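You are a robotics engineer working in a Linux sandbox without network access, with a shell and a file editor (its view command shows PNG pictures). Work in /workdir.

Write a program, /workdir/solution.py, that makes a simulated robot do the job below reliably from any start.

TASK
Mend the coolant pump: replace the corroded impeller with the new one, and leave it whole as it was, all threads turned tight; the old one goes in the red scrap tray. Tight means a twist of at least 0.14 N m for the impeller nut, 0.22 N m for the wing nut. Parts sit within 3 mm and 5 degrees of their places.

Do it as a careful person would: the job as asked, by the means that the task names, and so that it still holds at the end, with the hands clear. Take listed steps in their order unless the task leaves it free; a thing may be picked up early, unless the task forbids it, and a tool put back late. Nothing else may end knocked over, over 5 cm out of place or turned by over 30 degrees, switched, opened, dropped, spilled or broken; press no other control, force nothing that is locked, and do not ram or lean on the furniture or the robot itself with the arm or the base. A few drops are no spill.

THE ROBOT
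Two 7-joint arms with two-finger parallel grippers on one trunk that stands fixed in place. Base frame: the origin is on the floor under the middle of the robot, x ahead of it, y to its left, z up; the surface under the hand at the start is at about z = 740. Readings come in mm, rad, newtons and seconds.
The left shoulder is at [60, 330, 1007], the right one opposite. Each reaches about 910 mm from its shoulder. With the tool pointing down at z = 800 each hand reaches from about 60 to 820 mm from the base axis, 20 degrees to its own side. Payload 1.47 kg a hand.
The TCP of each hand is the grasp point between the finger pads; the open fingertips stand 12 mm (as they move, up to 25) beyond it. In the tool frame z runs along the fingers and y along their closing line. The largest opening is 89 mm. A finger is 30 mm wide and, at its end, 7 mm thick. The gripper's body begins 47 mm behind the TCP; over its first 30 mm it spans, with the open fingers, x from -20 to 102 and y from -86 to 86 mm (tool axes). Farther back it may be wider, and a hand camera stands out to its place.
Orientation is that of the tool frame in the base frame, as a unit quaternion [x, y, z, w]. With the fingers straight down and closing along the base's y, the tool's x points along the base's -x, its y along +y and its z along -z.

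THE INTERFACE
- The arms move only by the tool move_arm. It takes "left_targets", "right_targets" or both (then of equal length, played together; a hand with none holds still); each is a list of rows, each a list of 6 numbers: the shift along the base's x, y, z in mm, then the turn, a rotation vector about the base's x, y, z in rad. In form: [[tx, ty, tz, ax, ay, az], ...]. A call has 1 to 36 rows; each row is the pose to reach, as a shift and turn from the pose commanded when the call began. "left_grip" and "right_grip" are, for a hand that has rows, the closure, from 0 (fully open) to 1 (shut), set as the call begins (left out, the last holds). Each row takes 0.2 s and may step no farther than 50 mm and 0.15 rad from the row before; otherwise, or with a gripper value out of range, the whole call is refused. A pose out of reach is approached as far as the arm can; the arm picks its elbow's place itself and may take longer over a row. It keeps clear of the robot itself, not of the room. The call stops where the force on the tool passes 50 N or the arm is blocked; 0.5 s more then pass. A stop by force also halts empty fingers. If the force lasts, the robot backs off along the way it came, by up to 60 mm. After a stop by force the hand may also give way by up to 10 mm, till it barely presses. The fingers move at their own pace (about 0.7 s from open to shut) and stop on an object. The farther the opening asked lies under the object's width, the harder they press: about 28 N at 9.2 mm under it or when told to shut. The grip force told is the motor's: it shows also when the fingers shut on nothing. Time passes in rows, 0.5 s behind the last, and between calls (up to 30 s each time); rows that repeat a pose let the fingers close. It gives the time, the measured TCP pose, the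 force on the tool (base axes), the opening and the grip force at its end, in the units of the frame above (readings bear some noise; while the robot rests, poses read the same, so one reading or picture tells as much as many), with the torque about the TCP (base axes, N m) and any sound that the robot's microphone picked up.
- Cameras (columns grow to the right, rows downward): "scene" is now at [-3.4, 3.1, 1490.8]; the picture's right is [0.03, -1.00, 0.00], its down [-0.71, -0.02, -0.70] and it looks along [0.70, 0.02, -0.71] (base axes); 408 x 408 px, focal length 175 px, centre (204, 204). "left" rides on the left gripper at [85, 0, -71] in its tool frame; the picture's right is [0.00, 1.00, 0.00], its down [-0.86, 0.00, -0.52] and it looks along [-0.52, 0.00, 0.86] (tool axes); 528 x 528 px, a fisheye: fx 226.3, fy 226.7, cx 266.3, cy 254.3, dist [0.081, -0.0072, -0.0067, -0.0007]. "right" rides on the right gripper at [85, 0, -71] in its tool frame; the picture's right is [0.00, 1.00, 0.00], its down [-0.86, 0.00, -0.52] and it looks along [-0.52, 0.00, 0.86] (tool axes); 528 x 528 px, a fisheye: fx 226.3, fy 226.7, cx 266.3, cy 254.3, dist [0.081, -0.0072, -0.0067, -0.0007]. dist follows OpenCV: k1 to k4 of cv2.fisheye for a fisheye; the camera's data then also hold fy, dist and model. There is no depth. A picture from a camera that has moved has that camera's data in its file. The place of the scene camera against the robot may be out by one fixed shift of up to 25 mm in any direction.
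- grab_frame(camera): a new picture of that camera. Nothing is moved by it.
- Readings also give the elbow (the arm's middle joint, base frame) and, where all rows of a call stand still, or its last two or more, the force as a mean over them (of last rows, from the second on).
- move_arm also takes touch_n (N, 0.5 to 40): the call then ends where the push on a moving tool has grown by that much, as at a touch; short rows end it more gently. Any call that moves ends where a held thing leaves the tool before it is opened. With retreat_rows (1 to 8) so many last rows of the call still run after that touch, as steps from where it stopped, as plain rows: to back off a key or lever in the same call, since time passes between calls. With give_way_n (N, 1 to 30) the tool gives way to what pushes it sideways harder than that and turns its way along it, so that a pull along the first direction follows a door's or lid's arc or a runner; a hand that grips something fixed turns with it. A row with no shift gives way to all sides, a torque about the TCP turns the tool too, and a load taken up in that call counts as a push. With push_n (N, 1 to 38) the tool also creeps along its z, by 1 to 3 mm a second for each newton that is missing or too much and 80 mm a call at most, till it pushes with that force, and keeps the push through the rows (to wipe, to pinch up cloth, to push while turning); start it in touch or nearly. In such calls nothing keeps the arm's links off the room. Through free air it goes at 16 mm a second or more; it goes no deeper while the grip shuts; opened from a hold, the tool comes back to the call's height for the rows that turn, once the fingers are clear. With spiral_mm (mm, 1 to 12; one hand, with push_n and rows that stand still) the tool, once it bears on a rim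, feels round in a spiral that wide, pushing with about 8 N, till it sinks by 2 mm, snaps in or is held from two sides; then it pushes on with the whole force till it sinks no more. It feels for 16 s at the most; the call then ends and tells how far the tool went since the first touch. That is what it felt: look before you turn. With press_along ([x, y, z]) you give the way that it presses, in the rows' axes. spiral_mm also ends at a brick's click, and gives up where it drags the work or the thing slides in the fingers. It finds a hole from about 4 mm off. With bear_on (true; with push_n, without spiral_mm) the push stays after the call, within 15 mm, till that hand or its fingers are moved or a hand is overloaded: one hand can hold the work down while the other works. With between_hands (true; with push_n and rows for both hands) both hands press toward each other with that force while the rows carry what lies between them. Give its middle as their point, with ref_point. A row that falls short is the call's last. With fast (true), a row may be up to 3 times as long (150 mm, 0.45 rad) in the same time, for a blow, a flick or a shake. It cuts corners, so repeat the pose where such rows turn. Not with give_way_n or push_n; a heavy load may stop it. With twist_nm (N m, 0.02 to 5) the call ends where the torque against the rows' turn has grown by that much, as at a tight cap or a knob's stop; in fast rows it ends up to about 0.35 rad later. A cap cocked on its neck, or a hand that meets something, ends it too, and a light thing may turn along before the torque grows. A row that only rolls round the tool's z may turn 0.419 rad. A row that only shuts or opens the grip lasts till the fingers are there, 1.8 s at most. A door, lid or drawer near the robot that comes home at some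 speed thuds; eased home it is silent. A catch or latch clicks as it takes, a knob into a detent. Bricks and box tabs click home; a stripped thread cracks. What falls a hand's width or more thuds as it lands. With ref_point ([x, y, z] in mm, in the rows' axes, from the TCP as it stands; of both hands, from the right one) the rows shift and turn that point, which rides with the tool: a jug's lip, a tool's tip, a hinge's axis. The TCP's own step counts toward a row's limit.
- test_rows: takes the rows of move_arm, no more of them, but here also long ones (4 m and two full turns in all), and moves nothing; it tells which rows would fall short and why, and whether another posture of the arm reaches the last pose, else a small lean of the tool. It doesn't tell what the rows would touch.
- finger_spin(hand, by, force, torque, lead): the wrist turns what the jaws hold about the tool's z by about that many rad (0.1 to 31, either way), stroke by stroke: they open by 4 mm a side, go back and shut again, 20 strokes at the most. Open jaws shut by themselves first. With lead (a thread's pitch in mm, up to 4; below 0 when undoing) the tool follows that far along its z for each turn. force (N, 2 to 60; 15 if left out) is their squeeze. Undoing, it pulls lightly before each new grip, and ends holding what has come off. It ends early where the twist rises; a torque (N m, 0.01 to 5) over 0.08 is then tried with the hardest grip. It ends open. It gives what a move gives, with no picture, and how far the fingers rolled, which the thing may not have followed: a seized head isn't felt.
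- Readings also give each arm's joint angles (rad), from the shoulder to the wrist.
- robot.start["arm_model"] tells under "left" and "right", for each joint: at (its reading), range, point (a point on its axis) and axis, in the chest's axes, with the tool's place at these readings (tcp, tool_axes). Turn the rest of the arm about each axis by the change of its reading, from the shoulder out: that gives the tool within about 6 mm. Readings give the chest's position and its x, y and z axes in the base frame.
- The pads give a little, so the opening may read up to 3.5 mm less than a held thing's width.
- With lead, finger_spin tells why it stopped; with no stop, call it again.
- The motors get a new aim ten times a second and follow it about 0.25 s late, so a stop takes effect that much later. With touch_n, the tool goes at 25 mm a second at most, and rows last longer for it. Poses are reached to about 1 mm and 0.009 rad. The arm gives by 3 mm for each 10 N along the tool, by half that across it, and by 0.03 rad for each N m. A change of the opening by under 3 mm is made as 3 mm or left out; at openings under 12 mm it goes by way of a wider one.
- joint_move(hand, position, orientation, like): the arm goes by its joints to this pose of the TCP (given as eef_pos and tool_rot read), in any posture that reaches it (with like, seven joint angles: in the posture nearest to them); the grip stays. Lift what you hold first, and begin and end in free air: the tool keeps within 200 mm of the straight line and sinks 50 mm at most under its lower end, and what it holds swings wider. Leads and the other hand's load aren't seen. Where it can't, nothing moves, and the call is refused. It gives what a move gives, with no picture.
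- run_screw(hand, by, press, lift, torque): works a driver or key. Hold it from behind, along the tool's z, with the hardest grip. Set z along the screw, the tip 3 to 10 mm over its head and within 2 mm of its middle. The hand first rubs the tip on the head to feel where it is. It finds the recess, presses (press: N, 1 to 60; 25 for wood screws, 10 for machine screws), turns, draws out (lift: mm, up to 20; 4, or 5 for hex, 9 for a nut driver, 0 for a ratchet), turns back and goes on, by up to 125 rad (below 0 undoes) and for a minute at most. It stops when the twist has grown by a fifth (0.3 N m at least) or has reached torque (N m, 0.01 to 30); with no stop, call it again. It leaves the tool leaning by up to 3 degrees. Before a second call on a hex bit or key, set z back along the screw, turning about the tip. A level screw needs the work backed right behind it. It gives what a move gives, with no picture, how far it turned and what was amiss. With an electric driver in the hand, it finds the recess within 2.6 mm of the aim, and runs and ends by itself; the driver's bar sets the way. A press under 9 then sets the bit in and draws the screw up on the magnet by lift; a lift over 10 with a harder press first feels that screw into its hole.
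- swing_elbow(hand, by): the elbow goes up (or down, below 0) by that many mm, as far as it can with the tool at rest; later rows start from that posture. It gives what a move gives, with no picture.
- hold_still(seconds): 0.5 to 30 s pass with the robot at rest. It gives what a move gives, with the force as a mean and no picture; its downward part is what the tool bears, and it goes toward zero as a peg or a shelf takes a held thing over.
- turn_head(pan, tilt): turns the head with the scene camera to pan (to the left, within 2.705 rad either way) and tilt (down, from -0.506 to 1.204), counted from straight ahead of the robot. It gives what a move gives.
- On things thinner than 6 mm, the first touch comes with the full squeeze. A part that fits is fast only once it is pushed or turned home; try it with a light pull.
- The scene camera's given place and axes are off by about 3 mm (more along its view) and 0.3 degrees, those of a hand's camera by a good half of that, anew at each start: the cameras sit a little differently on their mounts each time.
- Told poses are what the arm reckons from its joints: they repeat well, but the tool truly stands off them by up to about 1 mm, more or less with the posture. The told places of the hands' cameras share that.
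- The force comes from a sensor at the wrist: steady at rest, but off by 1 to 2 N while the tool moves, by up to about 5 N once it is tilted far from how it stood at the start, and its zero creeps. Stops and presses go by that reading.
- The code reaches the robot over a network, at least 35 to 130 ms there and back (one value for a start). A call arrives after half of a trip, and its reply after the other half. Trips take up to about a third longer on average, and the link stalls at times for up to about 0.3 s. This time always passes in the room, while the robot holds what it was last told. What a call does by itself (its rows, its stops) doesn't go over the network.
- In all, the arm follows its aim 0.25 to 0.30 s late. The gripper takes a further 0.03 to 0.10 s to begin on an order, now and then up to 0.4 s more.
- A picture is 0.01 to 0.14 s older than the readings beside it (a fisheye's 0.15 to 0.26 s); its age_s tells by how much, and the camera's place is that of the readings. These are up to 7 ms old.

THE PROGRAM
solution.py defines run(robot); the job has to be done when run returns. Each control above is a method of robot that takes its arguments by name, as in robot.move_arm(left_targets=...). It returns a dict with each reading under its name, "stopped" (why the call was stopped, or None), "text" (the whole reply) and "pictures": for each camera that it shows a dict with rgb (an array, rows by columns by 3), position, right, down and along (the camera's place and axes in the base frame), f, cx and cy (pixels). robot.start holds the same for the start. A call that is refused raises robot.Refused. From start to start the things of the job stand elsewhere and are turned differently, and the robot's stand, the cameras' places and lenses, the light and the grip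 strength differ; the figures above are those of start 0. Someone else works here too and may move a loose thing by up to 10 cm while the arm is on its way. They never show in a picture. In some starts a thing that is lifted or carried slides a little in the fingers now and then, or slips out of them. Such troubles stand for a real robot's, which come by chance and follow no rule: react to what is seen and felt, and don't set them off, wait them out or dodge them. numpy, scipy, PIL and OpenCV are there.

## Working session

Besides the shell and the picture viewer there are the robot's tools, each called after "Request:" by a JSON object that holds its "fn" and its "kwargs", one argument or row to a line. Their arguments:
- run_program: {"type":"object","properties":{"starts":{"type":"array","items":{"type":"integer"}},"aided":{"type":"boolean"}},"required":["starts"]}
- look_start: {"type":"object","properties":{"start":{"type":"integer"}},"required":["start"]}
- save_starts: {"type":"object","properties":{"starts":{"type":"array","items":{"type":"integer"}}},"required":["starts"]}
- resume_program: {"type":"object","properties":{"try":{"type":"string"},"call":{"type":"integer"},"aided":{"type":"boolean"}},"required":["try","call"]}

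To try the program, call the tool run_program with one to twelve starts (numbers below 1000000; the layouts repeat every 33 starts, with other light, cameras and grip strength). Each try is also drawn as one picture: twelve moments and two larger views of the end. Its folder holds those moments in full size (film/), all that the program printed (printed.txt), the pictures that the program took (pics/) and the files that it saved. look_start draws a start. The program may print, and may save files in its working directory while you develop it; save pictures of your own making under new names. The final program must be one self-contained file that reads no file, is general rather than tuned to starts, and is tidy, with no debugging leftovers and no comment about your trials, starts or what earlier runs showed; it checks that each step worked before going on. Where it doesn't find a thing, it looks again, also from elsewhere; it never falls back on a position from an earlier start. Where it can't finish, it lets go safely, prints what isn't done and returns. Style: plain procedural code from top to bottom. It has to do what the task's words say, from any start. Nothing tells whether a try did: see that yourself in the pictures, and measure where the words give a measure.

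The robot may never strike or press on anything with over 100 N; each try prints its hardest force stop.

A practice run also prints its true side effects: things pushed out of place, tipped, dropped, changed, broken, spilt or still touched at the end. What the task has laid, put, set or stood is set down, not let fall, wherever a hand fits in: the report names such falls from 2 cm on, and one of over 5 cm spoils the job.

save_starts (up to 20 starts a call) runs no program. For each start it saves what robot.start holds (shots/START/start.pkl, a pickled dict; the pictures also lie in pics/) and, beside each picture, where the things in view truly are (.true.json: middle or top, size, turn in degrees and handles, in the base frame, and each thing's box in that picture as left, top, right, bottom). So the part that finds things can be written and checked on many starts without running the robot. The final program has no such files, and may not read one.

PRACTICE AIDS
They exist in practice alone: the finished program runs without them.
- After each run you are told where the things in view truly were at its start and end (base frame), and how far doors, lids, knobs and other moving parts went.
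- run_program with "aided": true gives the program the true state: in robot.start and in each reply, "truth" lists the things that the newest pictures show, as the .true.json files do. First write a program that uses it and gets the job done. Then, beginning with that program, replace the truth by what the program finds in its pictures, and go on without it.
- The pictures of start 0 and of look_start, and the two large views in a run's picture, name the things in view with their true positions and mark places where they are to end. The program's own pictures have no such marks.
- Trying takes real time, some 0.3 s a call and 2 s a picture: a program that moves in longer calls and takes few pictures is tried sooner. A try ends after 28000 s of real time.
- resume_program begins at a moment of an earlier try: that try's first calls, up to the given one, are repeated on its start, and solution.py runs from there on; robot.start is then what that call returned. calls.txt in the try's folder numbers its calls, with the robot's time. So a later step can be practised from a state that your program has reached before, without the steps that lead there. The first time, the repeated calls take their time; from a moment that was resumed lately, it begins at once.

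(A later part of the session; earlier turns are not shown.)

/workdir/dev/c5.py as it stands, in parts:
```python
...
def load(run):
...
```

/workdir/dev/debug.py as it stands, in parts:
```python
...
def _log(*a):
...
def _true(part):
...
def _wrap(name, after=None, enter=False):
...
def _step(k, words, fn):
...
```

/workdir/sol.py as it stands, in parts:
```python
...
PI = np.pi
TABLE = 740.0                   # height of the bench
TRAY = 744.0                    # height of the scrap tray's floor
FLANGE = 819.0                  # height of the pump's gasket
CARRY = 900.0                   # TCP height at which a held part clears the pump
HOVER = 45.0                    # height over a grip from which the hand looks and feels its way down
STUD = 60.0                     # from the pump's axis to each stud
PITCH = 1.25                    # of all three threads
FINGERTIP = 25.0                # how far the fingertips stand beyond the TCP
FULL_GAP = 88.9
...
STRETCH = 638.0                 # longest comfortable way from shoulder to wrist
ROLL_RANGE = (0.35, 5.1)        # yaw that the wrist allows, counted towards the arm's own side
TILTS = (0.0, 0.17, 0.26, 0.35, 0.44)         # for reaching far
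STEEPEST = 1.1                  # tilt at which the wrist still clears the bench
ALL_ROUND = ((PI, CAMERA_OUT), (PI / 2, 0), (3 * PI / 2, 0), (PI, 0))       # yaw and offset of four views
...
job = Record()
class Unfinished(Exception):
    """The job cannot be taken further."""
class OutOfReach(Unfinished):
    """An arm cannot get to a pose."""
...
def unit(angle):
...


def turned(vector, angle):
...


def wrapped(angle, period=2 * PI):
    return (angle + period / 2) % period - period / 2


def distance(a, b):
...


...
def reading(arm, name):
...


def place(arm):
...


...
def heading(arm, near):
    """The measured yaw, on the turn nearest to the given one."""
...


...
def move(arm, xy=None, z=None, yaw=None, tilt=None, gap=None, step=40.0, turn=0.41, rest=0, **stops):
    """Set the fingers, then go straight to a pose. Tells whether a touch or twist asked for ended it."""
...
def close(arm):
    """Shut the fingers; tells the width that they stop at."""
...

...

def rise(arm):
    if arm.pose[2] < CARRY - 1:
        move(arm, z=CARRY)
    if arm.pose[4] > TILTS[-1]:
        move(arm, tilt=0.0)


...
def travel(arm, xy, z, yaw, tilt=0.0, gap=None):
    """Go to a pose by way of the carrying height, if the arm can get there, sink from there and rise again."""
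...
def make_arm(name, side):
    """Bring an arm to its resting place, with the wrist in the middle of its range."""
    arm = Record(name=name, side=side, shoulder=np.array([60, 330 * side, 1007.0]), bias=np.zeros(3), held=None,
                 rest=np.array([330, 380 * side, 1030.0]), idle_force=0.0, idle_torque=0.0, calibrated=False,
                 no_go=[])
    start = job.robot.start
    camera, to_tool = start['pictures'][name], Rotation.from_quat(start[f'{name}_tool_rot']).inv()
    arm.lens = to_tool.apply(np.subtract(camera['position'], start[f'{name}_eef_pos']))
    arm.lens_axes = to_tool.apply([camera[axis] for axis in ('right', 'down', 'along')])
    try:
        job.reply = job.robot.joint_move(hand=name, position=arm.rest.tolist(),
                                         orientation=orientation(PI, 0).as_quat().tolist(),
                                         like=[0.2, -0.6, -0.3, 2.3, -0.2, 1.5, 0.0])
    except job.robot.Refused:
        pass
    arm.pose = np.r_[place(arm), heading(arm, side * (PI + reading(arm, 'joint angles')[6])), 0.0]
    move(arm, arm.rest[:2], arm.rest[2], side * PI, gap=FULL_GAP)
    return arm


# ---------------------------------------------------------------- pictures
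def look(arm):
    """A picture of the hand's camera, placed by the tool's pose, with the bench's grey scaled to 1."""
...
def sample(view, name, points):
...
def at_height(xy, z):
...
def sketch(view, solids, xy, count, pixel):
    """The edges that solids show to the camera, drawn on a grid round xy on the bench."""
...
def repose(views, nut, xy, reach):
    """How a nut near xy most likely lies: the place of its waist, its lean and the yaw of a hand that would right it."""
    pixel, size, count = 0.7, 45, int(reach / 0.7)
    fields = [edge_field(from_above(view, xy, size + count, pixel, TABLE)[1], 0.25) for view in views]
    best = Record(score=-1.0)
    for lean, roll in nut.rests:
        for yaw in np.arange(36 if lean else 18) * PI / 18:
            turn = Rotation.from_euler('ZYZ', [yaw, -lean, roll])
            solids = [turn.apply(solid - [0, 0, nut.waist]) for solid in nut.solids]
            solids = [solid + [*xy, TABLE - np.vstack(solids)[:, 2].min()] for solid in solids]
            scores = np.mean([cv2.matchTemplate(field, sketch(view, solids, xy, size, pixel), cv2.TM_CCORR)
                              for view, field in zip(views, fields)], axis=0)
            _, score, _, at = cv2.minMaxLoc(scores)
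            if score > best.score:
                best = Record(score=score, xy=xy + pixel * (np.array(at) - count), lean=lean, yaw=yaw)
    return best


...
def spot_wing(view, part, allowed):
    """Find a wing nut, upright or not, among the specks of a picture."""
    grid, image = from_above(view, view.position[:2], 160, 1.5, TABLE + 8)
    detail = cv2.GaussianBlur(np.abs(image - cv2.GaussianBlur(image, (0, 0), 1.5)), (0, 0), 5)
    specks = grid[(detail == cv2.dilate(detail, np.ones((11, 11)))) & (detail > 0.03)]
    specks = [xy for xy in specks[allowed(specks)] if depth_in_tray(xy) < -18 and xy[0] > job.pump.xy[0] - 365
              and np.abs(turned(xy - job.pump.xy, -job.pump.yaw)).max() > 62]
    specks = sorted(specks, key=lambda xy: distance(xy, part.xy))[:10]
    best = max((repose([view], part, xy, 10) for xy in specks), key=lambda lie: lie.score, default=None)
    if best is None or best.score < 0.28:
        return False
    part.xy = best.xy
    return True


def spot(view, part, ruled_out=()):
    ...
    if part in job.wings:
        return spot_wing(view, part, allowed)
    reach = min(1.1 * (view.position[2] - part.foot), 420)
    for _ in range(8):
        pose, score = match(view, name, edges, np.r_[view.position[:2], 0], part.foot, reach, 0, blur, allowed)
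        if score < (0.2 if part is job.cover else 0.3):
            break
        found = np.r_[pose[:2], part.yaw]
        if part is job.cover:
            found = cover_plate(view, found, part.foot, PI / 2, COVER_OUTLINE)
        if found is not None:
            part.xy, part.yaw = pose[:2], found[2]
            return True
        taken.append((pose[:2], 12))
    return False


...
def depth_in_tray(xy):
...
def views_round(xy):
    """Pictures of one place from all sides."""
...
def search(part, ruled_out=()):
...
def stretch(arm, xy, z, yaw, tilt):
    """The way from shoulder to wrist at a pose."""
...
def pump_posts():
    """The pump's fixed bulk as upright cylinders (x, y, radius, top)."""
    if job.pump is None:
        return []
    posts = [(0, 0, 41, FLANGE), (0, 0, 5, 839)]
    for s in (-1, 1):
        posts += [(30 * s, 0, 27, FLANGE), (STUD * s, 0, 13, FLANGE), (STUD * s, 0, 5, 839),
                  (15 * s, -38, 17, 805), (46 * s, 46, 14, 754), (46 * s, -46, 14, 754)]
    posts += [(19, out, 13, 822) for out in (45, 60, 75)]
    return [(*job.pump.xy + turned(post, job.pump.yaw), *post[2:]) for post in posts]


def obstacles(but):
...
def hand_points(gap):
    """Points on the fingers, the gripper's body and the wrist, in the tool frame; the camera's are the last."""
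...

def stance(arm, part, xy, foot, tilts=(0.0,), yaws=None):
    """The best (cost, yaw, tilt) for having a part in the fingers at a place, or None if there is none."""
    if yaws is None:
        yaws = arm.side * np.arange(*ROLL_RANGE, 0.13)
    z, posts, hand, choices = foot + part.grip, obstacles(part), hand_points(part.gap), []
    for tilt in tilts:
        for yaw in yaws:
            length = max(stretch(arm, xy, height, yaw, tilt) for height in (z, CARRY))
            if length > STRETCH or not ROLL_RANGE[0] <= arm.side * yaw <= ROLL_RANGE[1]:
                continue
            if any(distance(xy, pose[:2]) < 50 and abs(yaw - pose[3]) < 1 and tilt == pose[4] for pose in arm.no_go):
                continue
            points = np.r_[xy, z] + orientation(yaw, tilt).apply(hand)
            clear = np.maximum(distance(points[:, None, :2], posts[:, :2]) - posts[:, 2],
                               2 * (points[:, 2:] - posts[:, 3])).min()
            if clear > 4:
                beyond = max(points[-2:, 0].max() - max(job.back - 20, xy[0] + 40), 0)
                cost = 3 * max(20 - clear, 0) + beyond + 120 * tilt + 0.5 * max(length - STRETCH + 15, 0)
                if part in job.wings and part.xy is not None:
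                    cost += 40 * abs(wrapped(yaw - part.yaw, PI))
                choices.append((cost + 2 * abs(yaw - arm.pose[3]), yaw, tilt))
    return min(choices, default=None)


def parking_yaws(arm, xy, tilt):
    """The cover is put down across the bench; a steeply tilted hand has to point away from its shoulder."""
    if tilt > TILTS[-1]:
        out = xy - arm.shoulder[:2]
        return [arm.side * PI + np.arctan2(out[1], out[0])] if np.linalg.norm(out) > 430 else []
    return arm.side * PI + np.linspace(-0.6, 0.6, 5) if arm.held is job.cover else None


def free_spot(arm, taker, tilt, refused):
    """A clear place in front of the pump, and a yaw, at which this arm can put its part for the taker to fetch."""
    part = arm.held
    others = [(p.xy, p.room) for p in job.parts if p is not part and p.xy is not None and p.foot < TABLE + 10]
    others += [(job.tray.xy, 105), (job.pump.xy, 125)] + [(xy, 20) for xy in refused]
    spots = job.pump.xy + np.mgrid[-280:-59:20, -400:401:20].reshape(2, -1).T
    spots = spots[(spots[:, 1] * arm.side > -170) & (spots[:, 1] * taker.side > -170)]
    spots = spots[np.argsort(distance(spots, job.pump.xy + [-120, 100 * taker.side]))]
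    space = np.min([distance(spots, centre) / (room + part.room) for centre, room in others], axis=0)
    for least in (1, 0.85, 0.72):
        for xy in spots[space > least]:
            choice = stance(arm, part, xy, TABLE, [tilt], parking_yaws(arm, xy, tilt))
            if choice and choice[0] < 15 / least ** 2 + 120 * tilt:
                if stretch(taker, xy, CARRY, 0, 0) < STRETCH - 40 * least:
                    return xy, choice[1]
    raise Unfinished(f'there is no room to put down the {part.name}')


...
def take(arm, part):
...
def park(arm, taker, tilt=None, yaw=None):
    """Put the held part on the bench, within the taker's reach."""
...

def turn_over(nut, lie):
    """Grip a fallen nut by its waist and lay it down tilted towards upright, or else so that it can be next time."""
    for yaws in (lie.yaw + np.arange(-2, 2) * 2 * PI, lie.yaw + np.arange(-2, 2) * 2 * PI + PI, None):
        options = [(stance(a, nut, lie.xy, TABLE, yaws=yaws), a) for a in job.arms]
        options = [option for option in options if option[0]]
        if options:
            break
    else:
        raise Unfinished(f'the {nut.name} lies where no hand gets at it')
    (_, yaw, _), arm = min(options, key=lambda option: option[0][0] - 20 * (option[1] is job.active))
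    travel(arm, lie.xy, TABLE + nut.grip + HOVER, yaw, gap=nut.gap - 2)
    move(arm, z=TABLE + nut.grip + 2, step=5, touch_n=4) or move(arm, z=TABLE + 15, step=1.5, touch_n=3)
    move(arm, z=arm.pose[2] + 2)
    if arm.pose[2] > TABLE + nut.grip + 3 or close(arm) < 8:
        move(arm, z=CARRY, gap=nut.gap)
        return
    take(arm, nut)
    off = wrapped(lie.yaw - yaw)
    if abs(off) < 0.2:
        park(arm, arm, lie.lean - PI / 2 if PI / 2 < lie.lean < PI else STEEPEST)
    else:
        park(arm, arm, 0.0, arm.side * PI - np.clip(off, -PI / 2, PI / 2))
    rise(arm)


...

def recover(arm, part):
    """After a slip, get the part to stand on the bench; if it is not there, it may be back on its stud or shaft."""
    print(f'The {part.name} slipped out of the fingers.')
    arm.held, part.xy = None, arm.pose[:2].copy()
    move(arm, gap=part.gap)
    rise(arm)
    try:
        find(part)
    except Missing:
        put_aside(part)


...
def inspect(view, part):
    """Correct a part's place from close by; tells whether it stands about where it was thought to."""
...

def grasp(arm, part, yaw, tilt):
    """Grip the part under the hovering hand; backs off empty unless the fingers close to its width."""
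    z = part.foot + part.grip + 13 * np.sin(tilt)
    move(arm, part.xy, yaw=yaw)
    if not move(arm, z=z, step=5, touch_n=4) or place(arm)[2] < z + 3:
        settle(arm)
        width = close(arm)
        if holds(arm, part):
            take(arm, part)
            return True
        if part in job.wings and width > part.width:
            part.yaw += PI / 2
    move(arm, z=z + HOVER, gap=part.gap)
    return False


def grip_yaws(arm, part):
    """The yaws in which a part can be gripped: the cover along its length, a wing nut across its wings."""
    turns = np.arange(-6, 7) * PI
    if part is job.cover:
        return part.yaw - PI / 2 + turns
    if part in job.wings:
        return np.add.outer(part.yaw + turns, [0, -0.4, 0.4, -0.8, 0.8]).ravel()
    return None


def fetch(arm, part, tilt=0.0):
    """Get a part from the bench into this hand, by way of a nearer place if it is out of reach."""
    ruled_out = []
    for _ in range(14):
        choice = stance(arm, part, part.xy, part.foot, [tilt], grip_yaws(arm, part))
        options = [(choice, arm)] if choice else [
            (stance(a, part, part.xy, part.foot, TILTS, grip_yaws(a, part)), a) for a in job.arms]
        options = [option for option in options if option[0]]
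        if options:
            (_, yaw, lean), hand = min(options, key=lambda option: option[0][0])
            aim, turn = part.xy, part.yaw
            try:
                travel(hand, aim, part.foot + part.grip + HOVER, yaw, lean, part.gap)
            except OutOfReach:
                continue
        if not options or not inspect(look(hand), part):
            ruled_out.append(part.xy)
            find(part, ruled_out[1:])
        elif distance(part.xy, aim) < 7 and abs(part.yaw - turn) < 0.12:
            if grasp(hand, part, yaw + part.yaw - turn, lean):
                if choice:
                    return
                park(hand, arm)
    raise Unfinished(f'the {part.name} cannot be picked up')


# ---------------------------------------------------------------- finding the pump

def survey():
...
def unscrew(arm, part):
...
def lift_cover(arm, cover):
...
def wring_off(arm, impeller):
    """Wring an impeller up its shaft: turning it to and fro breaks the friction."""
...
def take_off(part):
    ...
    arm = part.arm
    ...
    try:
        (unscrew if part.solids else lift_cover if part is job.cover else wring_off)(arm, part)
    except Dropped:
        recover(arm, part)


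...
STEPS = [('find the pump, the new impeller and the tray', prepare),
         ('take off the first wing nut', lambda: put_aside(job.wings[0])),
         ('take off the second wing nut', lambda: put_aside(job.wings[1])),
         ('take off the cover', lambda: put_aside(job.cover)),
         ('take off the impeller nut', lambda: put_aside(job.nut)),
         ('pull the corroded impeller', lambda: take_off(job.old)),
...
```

View /workdir/tmp/m.png

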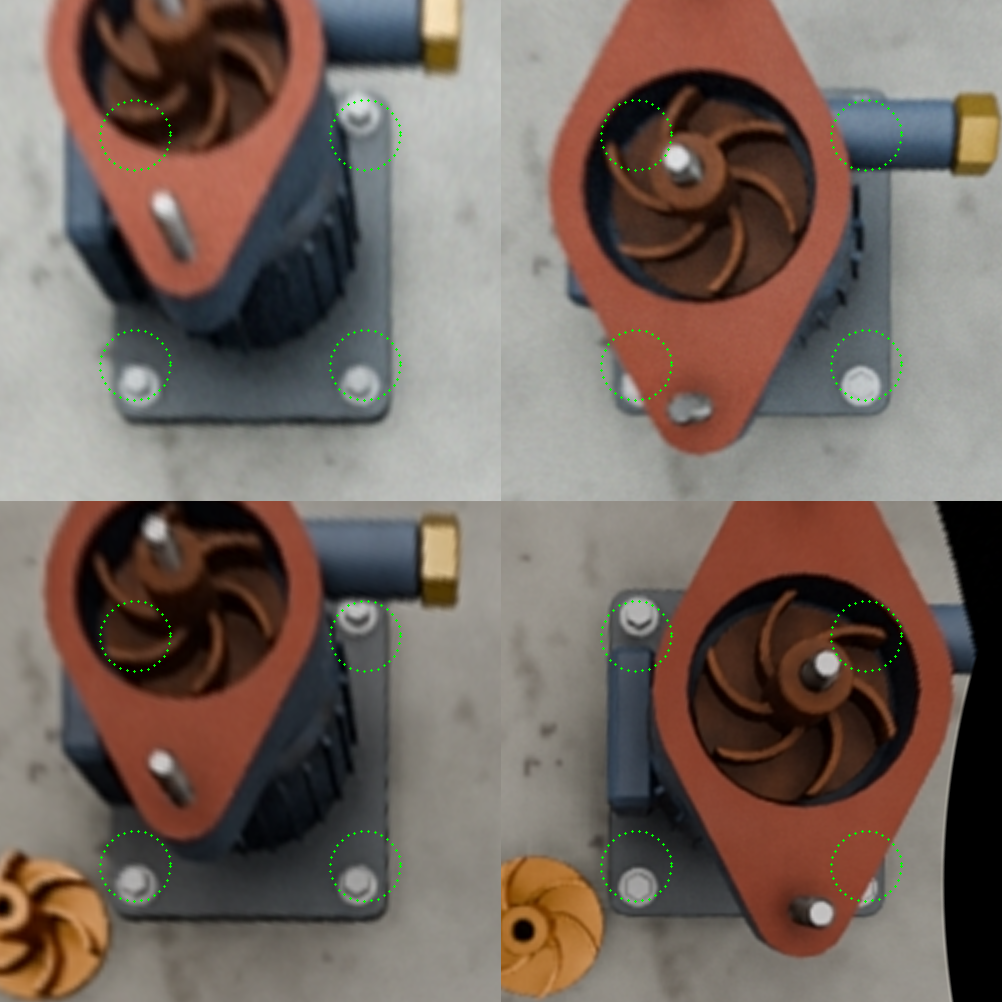

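```bash
cd /workdir && cp sol.py dev/sol_v3.py && python3 - <<'E'
s=open('sol.py').read()
def rep(a,b,n=1):
    global s
    assert s.count(a)==n,(a,s.count(a))
    s=s.replace(a,b)

rep('''STUD = 60.0                     # from the pump's axis to each stud
''','''STUD = 60.0                     # from the pump's axis to each stud
BASE = np.array([65.0, 55.0])   # half the length and width of the pump's base plate
''')

rep('''def rise(arm):
    if arm.pose[2] < CARRY - 1:
        move(arm, z=CARRY)
    if arm.pose[4] > TILTS[-1]:
        move(arm, tilt=0.0)
''','''def unwind(arm):
    """Go by the joints to the resting place, with the elbow up and the wrist in the middle of its range."""
    try:
        job.reply = job.robot.joint_move(hand=arm.name, position=arm.rest.tolist(), like=POSTURE,
                                         orientation=orientation(PI, 0).as_quat().tolist())
        arm.pose = np.r_[place(arm), arm.side * PI, 0.0]
    except job.robot.Refused:
        move(arm, arm.rest[:2], arm.rest[2], arm.side * PI, 0.0)


def rise(arm):
    """Go up to the carrying height; a steep tilt bends the wrist the other way, which is undone well above that."""
    if arm.pose[4] > TILTS[-1]:
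        move(arm, z=CARRY + 70)
        unwind(arm)
    elif arm.pose[2] < CARRY - 1:
        move(arm, z=CARRY)
''')

rep('''    """Bring an arm to its resting place, with the wrist in the middle of its range."""
''','''    """An arm's record; the arm goes to its resting place."""
''')
rep('''    try:
        job.reply = job.robot.joint_move(hand=name, position=arm.rest.tolist(),
                                         orientation=orientation(PI, 0).as_quat().tolist(),
                                         like=[0.2, -0.6, -0.3, 2.3, -0.2, 1.5, 0.0])
    except job.robot.Refused:
        pass
    arm.pose = np.r_[place(arm), heading(arm, side * (PI + reading(arm, 'joint angles')[6])), 0.0]
    move(arm, arm.rest[:2], arm.rest[2], side * PI, gap=FULL_GAP)
    return arm
''','''    arm.pose = np.r_[place(arm), heading(arm, side * (PI + reading(arm, 'joint angles')[6])), 0.0]
    unwind(arm)
    return arm
''')
rep('''STEEPEST = 1.1 ''','''POSTURE = [0.2, -0.6, -0.3, 2.3, -0.2, 1.5, 0.0]        # joint angles of an arm at rest
STEEPEST = 1.1 ''')

rep('''            scores = np.mean([cv2.matchTemplate(field, sketch(view, solids, xy, size, pixel), cv2.TM_CCORR)
                              for view, field in zip(views, fields)], axis=0)
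            _, score, _, at = cv2.minMaxLoc(scores)
''','''            fits = [cv2.matchTemplate(field, sketch(view, solids, xy, size, pixel), cv2.TM_CCORR)
                    for view, field in zip(views, fields)]
            lenient = [0.1 * fit + 0.9 * cv2.dilate(fit, np.ones((7, 7))) for fit in fits]
            _, score, _, at = cv2.minMaxLoc(np.mean(lenient, axis=0))
''')
rep('''              and np.abs(turned(xy - job.pump.xy, -job.pump.yaw)).max() > 62]''',
    '''              and (np.abs(turned(xy - job.pump.xy, -job.pump.yaw)) - BASE).max() > 3]''')
rep('''    posts = [(0, 0, 41, FLANGE), (0, 0, 5, 839)]
    for s in (-1, 1):
        posts += [(30 * s, 0, 27, FLANGE), (STUD * s, 0, 13, FLANGE), (STUD * s, 0, 5, 839),
                  (15 * s, -38, 17, 805), (46 * s, 46, 14, 754), (46 * s, -46, 14, 754)]
''','''    posts = [(0, 0, 41, FLANGE), (0, 0, 5, 839)]
    posts += [(*(BASE - 11) * [x, y], 11, 750) for x in np.linspace(-1, 1, 7) for y in np.linspace(-1, 1, 5)]
    for s in (-1, 1):
        posts += [(30 * s, 0, 27, FLANGE), (STUD * s, 0, 13, FLANGE), (STUD * s, 0, 5, 839), (15 * s, -38, 17, 805)]
''')
rep('''(job.pump.xy, 125)]''','''(job.pump.xy, 220 - part.room)]''')
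rep('''job.pump.xy + [-120, 100 * taker.side]''','''job.pump.xy + [-170, 130 * taker.side]''')

a=s.index('def turn_over(nut, lie):'); b=s.index('def recover(arm, part):')
s=s[:a]+'''def pinch(nut, lie):
    """Grip a nut by its waist, however it lies; returns the arm that holds it, or None.

    Best is the yaw that rights it. Hard by the pump, only the edge of the fingers gets at it.
    """
    turns, out = np.arange(-4, 5) * PI, lie.xy - job.pump.xy
    away = np.arctan2(out[1], out[0])
    ways = [(lie.xy, [0.0], lie.yaw + turns[::2]), (lie.xy, [0.0], lie.yaw + turns[1::2]), (lie.xy, [0.0], None),
            (lie.xy + 10 * unit(away), [0.0, 0.35, 0.7], np.add.outer(away + turns, [-0.5, 0, 0.5]).ravel())]
    for xy, tilts, yaws in ways:
        arm, choice = best_stance(nut, xy, tilts, yaws)
        if choice:
            break
    else:
        raise OutOfReach(f'the {nut.name} lies where no hand gets at it')
    travel(arm, xy, CARRY, choice[1])
    travel(arm, xy, TABLE + nut.grip + HOVER, *choice[1:], nut.gap - 2)
    if not move(arm, z=TABLE + nut.grip + 4, step=5, touch_n=4):
        move(arm, z=TABLE + 15, step=1.5, touch_n=3)
    move(arm, z=arm.pose[2] + 2)
    if close(arm) > 8:
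        take(arm, nut)
        return arm
    move(arm, gap=nut.gap)
    rise(arm)
    return None


def turn_over(nut, lie):
    """Lay a fallen nut down tilted towards upright; failing that, in the open and facing so that it can be next time."""
    arm = pinch(nut, lie)
    if arm is None:
        return
    off = wrapped(lie.yaw - arm.pose[3], PI if lie.lean == PI else 2 * PI)
    if arm.pose[4] or not lie.lean:
        park(arm, arm)
    elif abs(off) < 0.2:
        park(arm, arm, lie.lean - PI / 2 if PI / 2 < lie.lean < PI else STEEPEST)
    else:
        park(arm, arm, 0.0, arm.side * PI - np.clip(off, -PI / 2, PI / 2))
    rise(arm)


def find(part, ruled_out=()):
    """Search the bench for a part that is not where it was left; a nut is also stood up where a hand gets at it."""
    ruled_out = list(ruled_out)
    for _ in range(14):
        part.foot = TABLE
        search(part, ruled_out)
        if depth_in_tray(part.xy) > 0:
            part.foot = TRAY
        if part.solids is None:
            return
        try:
            lie = repose(views_round(part.xy), part, part.xy, 16)
            if lie.score < 0.3:
                ruled_out.append(part.xy)
                continue
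            part.xy, part.yaw = lie.xy, lie.yaw + PI / 2
            if not lie.lean and best_stance(part, part.xy, TILTS, grip_yaws(part))[1]:
                return
            turn_over(part, lie)
        except OutOfReach:
            continue
    raise Unfinished(f'the {part.name} cannot be stood up again')


'''+s[b:]

rep('''def parking_yaws(arm, xy, tilt):''','''def best_stance(part, xy, tilts, yaws):
    """The arm that best gets at a part on the bench and its stance, or twice None."""
    options = [(arm, stance(arm, part, xy, part.foot, tilts, yaws)) for arm in job.arms]
    return min((option for option in options if option[1]), default=(None, None),
               key=lambda option: option[1][0] - 10 * (option[0] is job.active))


def grip_yaws(part):
    """The yaws in which a part can be gripped: the cover along its length, a wing nut across its wings."""
    turns = np.arange(-6, 7) * PI
    if part is job.cover:
        return part.yaw - PI / 2 + turns
    if part in job.wings:
        return np.add.outer(part.yaw + turns, [0, -0.4, 0.4, -0.8, 0.8]).ravel()
    return None


def parking_yaws(arm, xy, tilt):''')
a=s.index('def grip_yaws(arm, part):'); b=s.index('# ---------------------------------------------------------------- finding the pump')
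s=s[:a]+'''def fetch(arm, part, tilt=0.0):
    """Get a part from the bench into this hand, by way of a nearer place if it is out of reach."""
    ruled_out = []
    for _ in range(14):
        direct = stance(arm, part, part.xy, part.foot, [tilt], grip_yaws(part))
        hand, choice = (arm, direct) if direct else best_stance(part, part.xy, TILTS, grip_yaws(part))
        aim, turn, view = part.xy, part.yaw, None
        if choice:
            try:
                travel(hand, aim, part.foot + part.grip + HOVER, *choice[1:], part.gap)
            except OutOfReach:
                continue
            view = look(hand)
        if view is None or not inspect(view, part):
            ruled_out.append(part.xy)
            find(part, ruled_out[1:])
        elif part is job.nut and shows_collar(view, part):
            turn_over(part, Record(xy=part.xy, lean=PI, yaw=hand.pose[3]))
            find(part)
        elif distance(part.xy, aim) < 7 and abs(part.yaw - turn) < 0.12:
            if grasp(hand, part, choice[1] + part.yaw - turn, choice[2]):
                if direct:
                    return
                park(hand, arm)
    raise Unfinished(f'the {part.name} cannot be picked up')


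'''+s[b:]
rep('''def grasp(arm, part, yaw, tilt):''','''def shows_collar(view, nut):
    """Whether the round nut stands on its head: its collar then casts a dark step between its bore and its rim."""
    towards = view.position[:2] - nut.xy
    fan = unit(np.arctan2(towards[1], towards[0]) + np.linspace(-0.8, 0.8, 17)).T
    arcs = nut.xy + np.multiply.outer([6, 7.5, 9], fan)
    inner, step, outer = sample(view, 'bright', at_height(arcs, nut.foot + 14)).mean(1)
    return step < 0.96 * min(inner, outer)


def grasp(arm, part, yaw, tilt):''')
rep('''        (unscrew if part.solids else lift_cover if part is job.cover else wring_off)(arm, part)
''','''        if part is job.cover:
            lift_cover(arm, part)
        elif part in (job.old, job.new):
            wring_off(arm, part)
        else:
            unscrew(arm, part)
''')
rep('''def wrapped(angle, period=2 * PI):''','''def bearing(vector):
    return np.arctan2(vector[1], vector[0])


def wrapped(angle, period=2 * PI):''')
rep('''    turns, out = np.arange(-4, 5) * PI, lie.xy - job.pump.xy
    away = np.arctan2(out[1], out[0])
''','''    turns, away = np.arange(-4, 5) * PI, bearing(lie.xy - job.pump.xy)
''')
rep('''    towards = view.position[:2] - nut.xy
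    fan = unit(np.arctan2(towards[1], towards[0]) + np.linspace(-0.8, 0.8, 17)).T
''','''    fan = unit(bearing(view.position[:2] - nut.xy) + np.linspace(-0.8, 0.8, 17)).T
''')
rep('''np.arctan2(out[1], out[0])] if''','''bearing(out)] if''')
open('sol.py','w').write(s)
E
grep -n "part in \| in job.wings\|in (job" sol.py | head -30; python3 -c "import sol"; cat > dev/t7.py <<'E'
import sys; sys.path.insert(0,'/workdir/dev')
from rp import *
from sol import *
vars(job).update(pickle.load(open('/workdir/runs/031_start280/state5.pkl','rb')))
nut=job.nut; nut.foot=740
turns=np.arange(-4,5)*PI
for part,r in ((job.nut,10),(job.wings[0],9)):
  for off in [(-55-r,y) for y in (-70,-42,-20,0,20,42,70)]+[(x,s*(65+r)) for x in (-40,0,40) for s in (-1,1)]+[(55+r,y) for y in (-50,0,50)]:
    xy=job.pump.xy+off; away=bearing(off); part.xy=xy
    a=best_stance(part,xy,[0.0],None)[1]; b=best_stance(part,xy+10*unit(away),[0,0.35,0.7],np.add.outer(away + turns, [-0.5, 0, 0.5]).ravel())[1]
    print(part.name,off,a and np.round(a,2),b and np.round(b,2))
  part.xy=None
E
python3 dev/t7.py
```

```text
443:    if part in job.wings:
556:    if part in job.wings:
670:    for part in job.parts:
690:    """The best (cost, yaw, tilt) for having a part in the fingers at a place, or None if there is none."""
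707:                if part in job.wings and part.xy is not None:
725:    if part in job.wings:
929:        if part in job.wings and width > part.width:
1031:    for part in job.parts:
1038:    for part in job.parts:
1130:        elif part in (job.old, job.new):
impeller nut (-65, -70) [36.63  0.61  0.  ] [28.3   0.82  0.  ]
impeller nut (-65, -42) None None
impeller nut (-65, -20) None None
impeller nut (-65, 0) None None
impeller nut (-65, 20) None None
impeller nut (-65, 42) None None
impeller nut (-65, 70) None [131.76  -3.96   0.7 ]
impeller nut (-40, -75) None None
impeller nut (-40, 75) None None
impeller nut (0, -75) None [134.02  -1.57   0.7 ]
impeller nut (0, 75) None [134.02   1.57   0.7 ]
impeller nut (40, -75) None None
impeller nut (40, 75) None None
impeller nut (65, -50) None None
impeller nut (65, 0) None None
impeller nut (65, 50) None None
first wing nut (-64, -70) [75.01  0.87  0.  ] [72.95  0.83  0.  ]
first wing nut (-64, -42) None None
first wing nut (-64, -20) None None
first wing nut (-64, 0) None None
first wing nut (-64, 20) None None
first wing nut (-64, 42) None None
first wing nut (-64, 70) None None
first wing nut (-40, -74) None [81.06  1.08  0.  ]
first wing nut (-40, 74) None None
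first wing nut (0, -74) None None
first wing nut (0, 74) None None
first wing nut (40, -74) None [54.56 -4.22  0.  ]
first wing nut (40, 74) None [79.08 -2.07  0.  ]
first wing nut (64, -50) None None
first wing nut (64, 0) None None
first wing nut (64, 50) None None
```

```bash
cd /workdir && cat > dev/t7.py <<'E'
import sys; sys.path.insert(0,'/workdir/dev')
from rp import *
from sol import *
vars(job).update(pickle.load(open('/workdir/runs/031_start280/state5.pkl','rb')))
nut=job.nut; nut.foot=740
turns=np.arange(-4,5)*PI
a0=np.arange(*ROLL_RANGE,0.13); ALL=np.r_[-a0,a0]
for p in job.parts:
    if p is not job.old: p.xy=None
for part,r in ((job.nut,10),(job.wings[0],12),(job.wings[0],30)):
  for off in [(-55-r,y) for y in (-70,-42,-20,0)]+[(x,s*(65+r)) for x in (-40,0,40) for s in (-1,1)]+[(55+r,y) for y in (-50,0,50)]:
    xy=job.pump.xy+off; away=bearing(off); part.xy=xy
    yaws=ALL[np.abs(wrapped(ALL-away,PI))<0.6]
    out=[best_stance(part,xy,[0.0],None)[1]]+[best_stance(part,xy+d*unit(away),[t],yaws)[1] for d,t in ((10,0),(15,0.35),(15,0.55),(15,0.7))]
    print(part.name[:5],off,[a and tuple(np.round(a[1:2],2)) for a in out])
  part.xy=None
E
python3 dev/t7.py | sed 's/np.float64//g'
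```

```text
impel (-65, -70) [((0.61),), ((0.74),), ((0.61),), ((-2.43),), ((-2.43),)]
impel (-65, -42) [None, None, None, ((-2.82),), ((-2.82),)]
impel (-65, -20) [None, None, None, ((-2.95),), ((-2.95),)]
impel (-65, 0) [None, None, None, None, None]
impel (-40, -75) [None, ((-5.03),), ((0.74),), ((-2.04),), ((-1.65),)]
impel (-40, 75) [None, ((-1.26),), ((-0.74),), ((-4.25),), ((-4.25),)]
impel (0, -75) [None, None, None, None, None]
impel (0, 75) [None, None, None, None, None]
impel (40, -75) [None, ((-4.38),), None, ((-1.13),), ((-1.52),)]
impel (40, 75) [None, ((-1.91),), ((-2.43),), ((1.13),), ((1.52),)]
impel (65, -50) [None, None, None, None, None]
impel (65, 0) [None, None, None, None, None]
impel (65, 50) [None, None, ((-2.43),), None, None]
first (-67, -70) [((0.61),), ((0.61),), ((1.0),), ((-2.43),), ((-2.17),)]
first (-67, -42) [None, None, ((-2.95),), ((-2.69),), ((-2.82),)]
first (-67, -20) [None, None, None, ((-2.95),), ((-2.95),)]
first (-67, 0) [None, None, None, None, None]
first (-40, -77) [None, ((-5.03),), ((0.87),), ((-2.04),), ((-2.04),)]
first (-40, 77) [None, ((-1.26),), ((-4.38),), ((-4.25),), ((-4.25),)]
first (0, -77) [None, None, None, ((-1.39),), ((-1.52),)]
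first (0, 77) [None, None, None, ((1.78),), ((1.65),)]
first (40, -77) [None, ((-4.38),), ((-1.26),), ((-1.13),), ((-1.13),)]
first (40, 77) [None, ((-1.91),), ((-2.43),), ((1.13),), ((1.13),)]
first (67, -50) [None, None, None, None, None]
first (67, 0) [None, None, None, None, None]
first (67, 50) [None, ((-2.56),), None, None, None]
first (-85, -70) [((0.61),), ((1.0),), ((-2.43),), ((-2.43),), ((-1.91),)]
first (-85, -42) [((0.35),), ((0.35),), ((-3.21),), ((-3.08),), ((-3.08),)]
first (-85, -20) [((0.35),), ((-0.35),), ((-3.34),), ((-3.21),), ((-3.21),)]
first (-85, 0) [((-0.35),), ((-0.35),), ((-3.34),), ((-3.21),), ((-3.21),)]
first (-40, -95) [((-5.03),), ((-5.03),), ((-4.9),), ((-1.78),), ((-1.78),)]
first (-40, 95) [((-1.26),), ((-1.13),), ((-1.26),), ((-4.38),), ((-4.38),)]
first (0, -95) [None, ((-4.38),), ((-1.13),), ((-1.26),), ((-1.52),)]
first (0, 95) [None, ((-1.26),), ((1.13),), ((1.78),), ((1.65),)]
first (40, -95) [((-4.38),), ((-4.25),), ((-4.64),), ((-1.26),), ((-1.26),)]
first (40, 95) [((-1.91),), ((-2.04),), ((-1.78),), ((1.39),), ((1.39),)]
first (85, -50) [None, ((-3.99),), None, ((-1.13),), ((-1.13),)]
first (85, 0) [None, None, None, None, None]
first (85, 50) [((-2.56),), None, ((-2.17),), None, None]
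```

```bash
cd /workdir && python3 - <<'E'
s=open('sol.py').read()
def rep(a,b,n=1):
    global s
    assert s.count(a)==n,(a,s.count(a))
    s=s.replace(a,b)
rep('''TILTS = (0.0''','''YAWS = np.outer([-1, 1], np.arange(*ROLL_RANGE, 0.13)).ravel()
TILTS = (0.0''')
rep('''def stance(arm, part, xy, foot, tilts=(0.0,), yaws=None):
    """The best (cost, yaw, tilt) for having a part in the fingers at a place, or None if there is none."""
    if yaws is None:
        yaws = arm.side * np.arange(*ROLL_RANGE, 0.13)
    z, posts, hand, choices = foot + part.grip, obstacles(part), hand_points(part.gap), []
    for tilt in tilts:
        for yaw in yaws:
            length = max(stretch(arm, xy, height, yaw, tilt) for height in (z, CARRY))
            if length > STRETCH or not ROLL_RANGE[0] <= arm.side * yaw <= ROLL_RANGE[1]:
                continue
''','''def stance(arm, part, xy, foot, tilts, yaws=YAWS):
    """The best (cost, yaw, tilt) for having a part in the fingers at a place, or None if there is none."""
    yaws = [yaw for yaw in yaws if ROLL_RANGE[0] <= arm.side * yaw <= ROLL_RANGE[1]]
    z, posts, hand, choices = foot + part.grip, obstacles(part), hand_points(part.gap), []
    for tilt in tilts:
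        for yaw in yaws:
            length = max(stretch(arm, xy, height, yaw, tilt) for height in (z, CARRY))
            if length > STRETCH:
                continue
''')
rep('''[0, -0.4, 0.4, -0.8, 0.8]).ravel()
    return None''','''[0, -0.4, 0.4, -0.8, 0.8]).ravel()
    return YAWS''')
rep('''if arm.held is job.cover else None''','''if arm.held is job.cover else YAWS''')
rep('''(lie.xy, [0.0], None),
            (lie.xy + 10 * unit(away), [0.0, 0.35, 0.7], np.add.outer(away + turns, [-0.5, 0, 0.5]).ravel())]''','''(lie.xy, [0.0], YAWS),
            (lie.xy + 11 * unit(away), [0.0, 0.35, 0.55], YAWS[np.abs(wrapped(YAWS - away, PI)) < 0.6])]''')
open('sol.py','w').write(s)
E
cat > dev/h3.py <<'E'

# ---- harness: drop nuts, or hem them in by the pump, then recover them
_unwind = unwind
def unwind(arm):
    _log('@@ joints before', job.reply[arm.name + '_joint angles'])
    _unwind(arm)
    _log('@@ joints after', job.reply[arm.name + '_joint angles'])
_wrap('shows_collar', lambda r, v, p: _true(p)); _wrap('pinch', None, True)
def _tip():
    rng = np.random.default_rng(int(abs(job.robot.start['left_eef_pos'][0] * 10)))
    for part, how in ((job.nut, 'flip'), (job.wings[0], 'drop'), (job.wings[1], 'hem'), (job.nut, 'hem'), (job.wings[1], 'drop')):
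        arm = part.arm
        fetch(arm, part)
        if how == 'hem':
            for _ in range(200):
                off = [(-55 - rng.uniform(18, 28), rng.uniform(-70, 70)), (rng.uniform(-55, 30), rng.choice([-1, 1]) * (65 + rng.uniform(18, 28)))][rng.integers(2)]
                xy = job.pump.xy + off
                c = stance(arm, part, xy, TABLE + 22, [0.0])
                if c and not best_stance(part, xy, TILTS, YAWS)[1]: break
            if not c: park(arm, arm); continue
            travel(arm, xy, TABLE + part.grip + 22, c[1])
        elif how == 'flip':
            park(arm, arm, STEEPEST); rise(arm)
            part.foot = TABLE; search(part)
            lie = repose(views_round(part.xy), part, part.xy, 16); lie.yaw += PI; part.xy = lie.xy
            for _ in range(3):
                if not lie.lean: break
                turn_over(part, lie)
                search(part)
                lie = repose(views_round(part.xy), part, part.xy, 16); lie.yaw += PI; part.xy = lie.xy
            _log('@@ DROP', part.name, how, _true(part))
            fetch(arm, part); park(arm, arm)
            _log('@@ DONE', part.name, _true(part))
            continue
        else:
            xy, yaw = free_spot(arm, arm, 0.8, [])
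            travel(arm, xy, CARRY, yaw); travel(arm, xy, 860, yaw, rng.uniform(0.45, 0.8))
        _log('@@ DROP', part.name, how)
        recover(arm, part)
        _log('@@ DONE', part.name, _true(part))
STEPS[5:] = [_step(5, 'tip', _tip)]
E
cat sol.py dev/debug.py dev/h3.py > solution.py; python3 -c "import solution"; rm -f log.txt
```

```text
(no output)
```

Request:
{"fn": "run_program", "kwargs": {
  "starts": [282,283,284,285,286,287,288,289],
  "aided": true
}}

```text
start 282: the program ran to its end; ended at 1108 s after 896 calls; force stops 0; side effects: none; picture: runs/032_start282/film.png
truly, at the start (base frame, mm): new impeller middle [631.0, -119.0, 753.0], turned 95.0 degrees; pump cover middle [585.0, 0.0, 837.0], turned -90.0 degrees; impeller nut middle [585.0, 0.0, 837.0], turned -90.0 degrees; wing nut middle [585.0, 60.0, 836.0], turned -90.0 degrees; wing nut middle [585.0, -60.0, 836.0], turned -90.0 degrees; red scrap tray top [670.0, 230.0, 744.0], turned -90.0 degrees; scrap tray middle [670.0, 230.0, 752.0], turned -90.0 degrees
truly, at the end (base frame, mm): new impeller middle [631.0, -119.0, 753.0], turned 95.0 degrees; pump cover middle [405.0, 280.0, 758.0], turned -90.0 degrees; impeller nut middle [592.0, -87.0, 747.0], turned -95.0 degrees; wing nut middle [366.0, -77.0, 750.0], turned 22.0 degrees; wing nut middle [368.0, 13.0, 750.0], turned 60.0 degrees; corroded impeller middle [585.0, 0.0, 817.0], turned -90.0 degrees; red scrap tray top [670.0, 230.0, 744.0], turned -90.0 degrees
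The first wing nut slipped out of the fingers.
The second wing nut slipped out of the fingers.
The impeller nut slipped out of the fingers.
Stopped: the impeller nut cannot be stood up again.
Not done: tip.

start 283: the program ran to its end; ended at 1055 s after 808 calls; force stops 0; side effects: none; picture: runs/032_start283/film.png
truly, at the start (base frame, mm): new impeller middle [515.0, 45.0, 753.0], turned 8.0 degrees; pump cover middle [685.0, 50.0, 837.0], turned -90.0 degrees; wing nut middle [685.0, 110.0, 836.0], turned -90.0 degrees; wing nut middle [685.0, -10.0, 836.0], turned -90.0 degrees; red scrap tray top [770.0, 280.0, 744.0], turned -90.0 degrees
truly, at the end (base frame, mm): new impeller middle [515.0, 45.0, 753.0], turned 8.0 degrees; pump cover middle [526.0, 329.0, 758.0], turned -90.0 degrees; impeller nut middle [447.0, 118.0, 747.0], turned -42.0 degrees; wing nut middle [512.0, 189.0, 750.0], turned 62.0 degrees; wing nut middle [512.0, -83.0, 750.0], turned -78.0 degrees; corroded impeller middle [685.0, 50.0, 817.0], turned -90.0 degrees; red scrap tray top [770.0, 280.0, 744.0], turned -90.0 degrees
The second wing nut slipped out of the fingers.
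The first wing nut slipped out of the fingers.
The impeller nut slipped out of the fingers.
The first wing nut slipped out of the fingers.
The pump is mended and the corroded impeller lies in the scrap tray.

start 284: the program ran to its end; ended at 888 s after 655 calls; force stops 0; side effects: none; picture: runs/032_start284/film.png
truly, at the start (base frame, mm): new impeller middle [468.0, 1.0, 753.0], turned -94.0 degrees; pump cover middle [585.0, 100.0, 837.0], turned -90.0 degrees; wing nut middle [585.0, 160.0, 836.0], turned -90.0 degrees; wing nut middle [585.0, 40.0, 836.0], turned -90.0 degrees; red scrap tray top [670.0, 330.0, 744.0], turned -90.0 degrees
truly, at the end (base frame, mm): new impeller middle [468.0, 1.0, 753.0], turned -94.0 degrees; pump cover middle [325.0, 119.0, 758.0], turned -90.0 degrees; impeller nut middle [606.0, 8.0, 747.0], turned 15.0 degrees; wing nut middle [550.0, 446.0, 750.0], turned -54.0 degrees; wing nut middle [599.0, 327.0, 750.0], turned 63.0 degrees; corroded impeller middle [585.0, 100.0, 817.0], turned -90.0 degrees; red scrap tray top [670.0, 330.0, 744.0], turned -90.0 degrees; scrap tray middle [670.0, 330.0, 752.0], turned -90.0 degrees
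The impeller nut slipped out of the fingers.
The first wing nut slipped out of the fingers.
The second wing nut slipped out of the fingers.
The impeller nut slipped out of the fingers.
The second wing nut slipped out of the fingers.
The pump is mended and the corroded impeller lies in the scrap tray.

start 285: the program ran to its end; ended at 835 s after 622 calls; force stops 0; side effects: none; picture: runs/032_start285/film.png
truly, at the start (base frame, mm): new impeller middle [725.0, -239.0, 753.0], turned 136.0 degrees; pump cover middle [635.0, 0.0, 837.0], turned -90.0 degrees; wing nut middle [635.0, 60.0, 836.0], turned -90.0 degrees; wing nut middle [635.0, -60.0, 836.0], turned -90.0 degrees; red scrap tray top [720.0, 230.0, 744.0], turned -90.0 degrees; scrap tray middle [720.0, 230.0, 752.0], turned -90.0 degrees
truly, at the end (base frame, mm): new impeller middle [725.0, -239.0, 753.0], turned 136.0 degrees; pump cover middle [456.0, 280.0, 758.0], turned -90.0 degrees; impeller nut middle [377.0, 129.0, 747.0], turned -143.0 degrees; wing nut middle [466.0, 137.0, 750.0], turned -45.0 degrees; wing nut middle [429.0, 28.0, 750.0], turned 132.0 degrees; corroded impeller middle [635.0, 0.0, 817.0], turned -90.0 degrees; red scrap tray top [720.0, 230.0, 744.0], turned -90.0 degrees
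The first wing nut slipped out of the fingers.
The second wing nut slipped out of the fingers.
The impeller nut slipped out of the fingers.
The second wing nut slipped out of the fingers.
The pump is mended and the corroded impeller lies in the scrap tray.

start 286: the program ran to its end; ended at 959 s after 711 calls; force stops 0; side effects: none; picture: runs/032_start286/film.png
truly, at the start (base frame, mm): new impeller middle [557.0, -139.0, 753.0], turned 5.0 degrees; pump cover middle [635.0, -50.0, 837.0], turned -90.0 degrees; wing nut middle [635.0, 10.0, 836.0], turned -90.0 degrees; wing nut middle [635.0, -110.0, 836.0], turned -90.0 degrees; red scrap tray top [605.0, 104.0, 744.0], turned 65.0 degrees; scrap tray middle [605.0, 104.0, 752.0], turned 65.0 degrees
truly, at the end (base frame, mm): new impeller middle [557.0, -139.0, 753.0], turned 5.0 degrees; pump cover middle [375.0, -70.0, 758.0], turned -90.0 degrees; impeller nut middle [504.0, -412.0, 747.0], turned -134.0 degrees; wing nut middle [563.0, -349.0, 750.0], turned 99.0 degrees; wing nut middle [493.0, -205.0, 750.0], turned -154.0 degrees; corroded impeller middle [635.0, -50.0, 817.0], turned -90.0 degrees; red scrap tray top [605.0, 104.0, 744.0], turned 65.0 degrees
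The first wing nut slipped out of the fingers.
The second wing nut slipped out of the fingers.
The impeller nut slipped out of the fingers.
The second wing nut slipped out of the fingers.
The pump is mended and the corroded impeller lies in the scrap tray.

start 287: the program ran to its end; ended at 922 s after 707 calls; force stops 0; side effects: none; picture: runs/032_start287/film.png
truly, at the start (base frame, mm): new impeller middle [448.0, -62.0, 753.0], turned -163.0 degrees; pump cover middle [585.0, -50.0, 837.0], turned -90.0 degrees; wing nut middle [585.0, 10.0, 836.0], turned -90.0 degrees; wing nut middle [585.0, -110.0, 836.0], turned -90.0 degrees; red scrap tray top [616.0, 94.0, 744.0], turned -178.0 degrees; scrap tray middle [616.0, 94.0, 752.0], turned -178.0 degrees
truly, at the end (base frame, mm): new impeller middle [448.0, -62.0, 753.0], turned -163.0 degrees; pump cover middle [505.0, -290.0, 758.0], turned -90.0 degrees; impeller nut middle [505.0, -25.0, 747.0], turned -54.0 degrees; wing nut middle [390.0, 56.0, 750.0], turned 151.0 degrees; wing nut middle [496.0, -431.0, 750.0], turned 88.0 degrees; corroded impeller middle [585.0, -50.0, 817.0], turned -90.0 degrees; red scrap tray top [616.0, 94.0, 744.0], turned -178.0 degrees
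The first wing nut slipped out of the fingers.
The second wing nut slipped out of the fingers.
The impeller nut slipped out of the fingers.
The second wing nut slipped out of the fingers.
The pump is mended and the corroded impeller lies in the scrap tray.

start 288: the program ran to its end; ended at 998 s after 711 calls; force stops 0; side effects: none; picture: runs/032_start288/film.png
truly, at the start (base frame, mm): new impeller middle [614.0, -97.0, 753.0], turned -65.0 degrees; pump cover middle [635.0, 50.0, 837.0], turned -90.0 degrees; wing nut middle [635.0, 110.0, 836.0], turned -90.0 degrees; wing nut middle [635.0, -10.0, 836.0], turned -90.0 degrees; red scrap tray top [720.0, 280.0, 744.0], turned -90.0 degrees; scrap tray middle [720.0, 280.0, 752.0], turned -90.0 degrees
truly, at the end (base frame, mm): new impeller middle [614.0, -97.0, 753.0], turned -65.0 degrees; pump cover middle [455.0, 329.0, 758.0], turned -90.0 degrees; impeller nut middle [582.0, 268.0, 747.0], turned -108.0 degrees; wing nut middle [399.0, 5.0, 750.0], turned 36.0 degrees; wing nut middle [583.0, 411.0, 750.0], turned -92.0 degrees; corroded impeller middle [635.0, 50.0, 817.0], turned -90.0 degrees; red scrap tray top [720.0, 280.0, 744.0], turned -90.0 degrees
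The impeller nut slipped out of the fingers.
The first wing nut slipped out of the fingers.
The second wing nut slipped out of the fingers.
The second wing nut slipped out of the fingers.
The impeller nut slipped out of the fingers.
Stopped: the impeller nut cannot be put down.
Not done: tip.

start 289: the program ran to its end; ended at 937 s after 801 calls; force stops 0; side effects: none; picture: runs/032_start289/film.png
truly, at the start (base frame, mm): new impeller middle [610.0, 201.0, 753.0], turned -157.0 degrees; pump cover middle [635.0, 100.0, 837.0], turned -90.0 degrees; wing nut middle [635.0, 160.0, 836.0], turned -90.0 degrees; wing nut middle [635.0, 40.0, 836.0], turned -90.0 degrees; red scrap tray top [720.0, 330.0, 744.0], turned -90.0 degrees
truly, at the end (base frame, mm): new impeller middle [610.0, 201.0, 753.0], turned -157.0 degrees; pump cover middle [455.0, 380.0, 758.0], turned -90.0 degrees; impeller nut middle [644.0, 188.0, 747.0], turned -57.0 degrees; wing nut middle [431.0, 50.0, 750.0], turned -48.0 degrees; wing nut middle [459.0, 249.0, 750.0], turned -125.0 degrees; corroded impeller middle [635.0, 100.0, 817.0], turned -90.0 degrees; red scrap tray top [720.0, 330.0, 744.0], turned -90.0 degrees
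The first wing nut slipped out of the fingers.
The second wing nut slipped out of the fingers.
The impeller nut slipped out of the fingers.
Stopped: the impeller nut cannot be stood up again.
Not done: tip.
```

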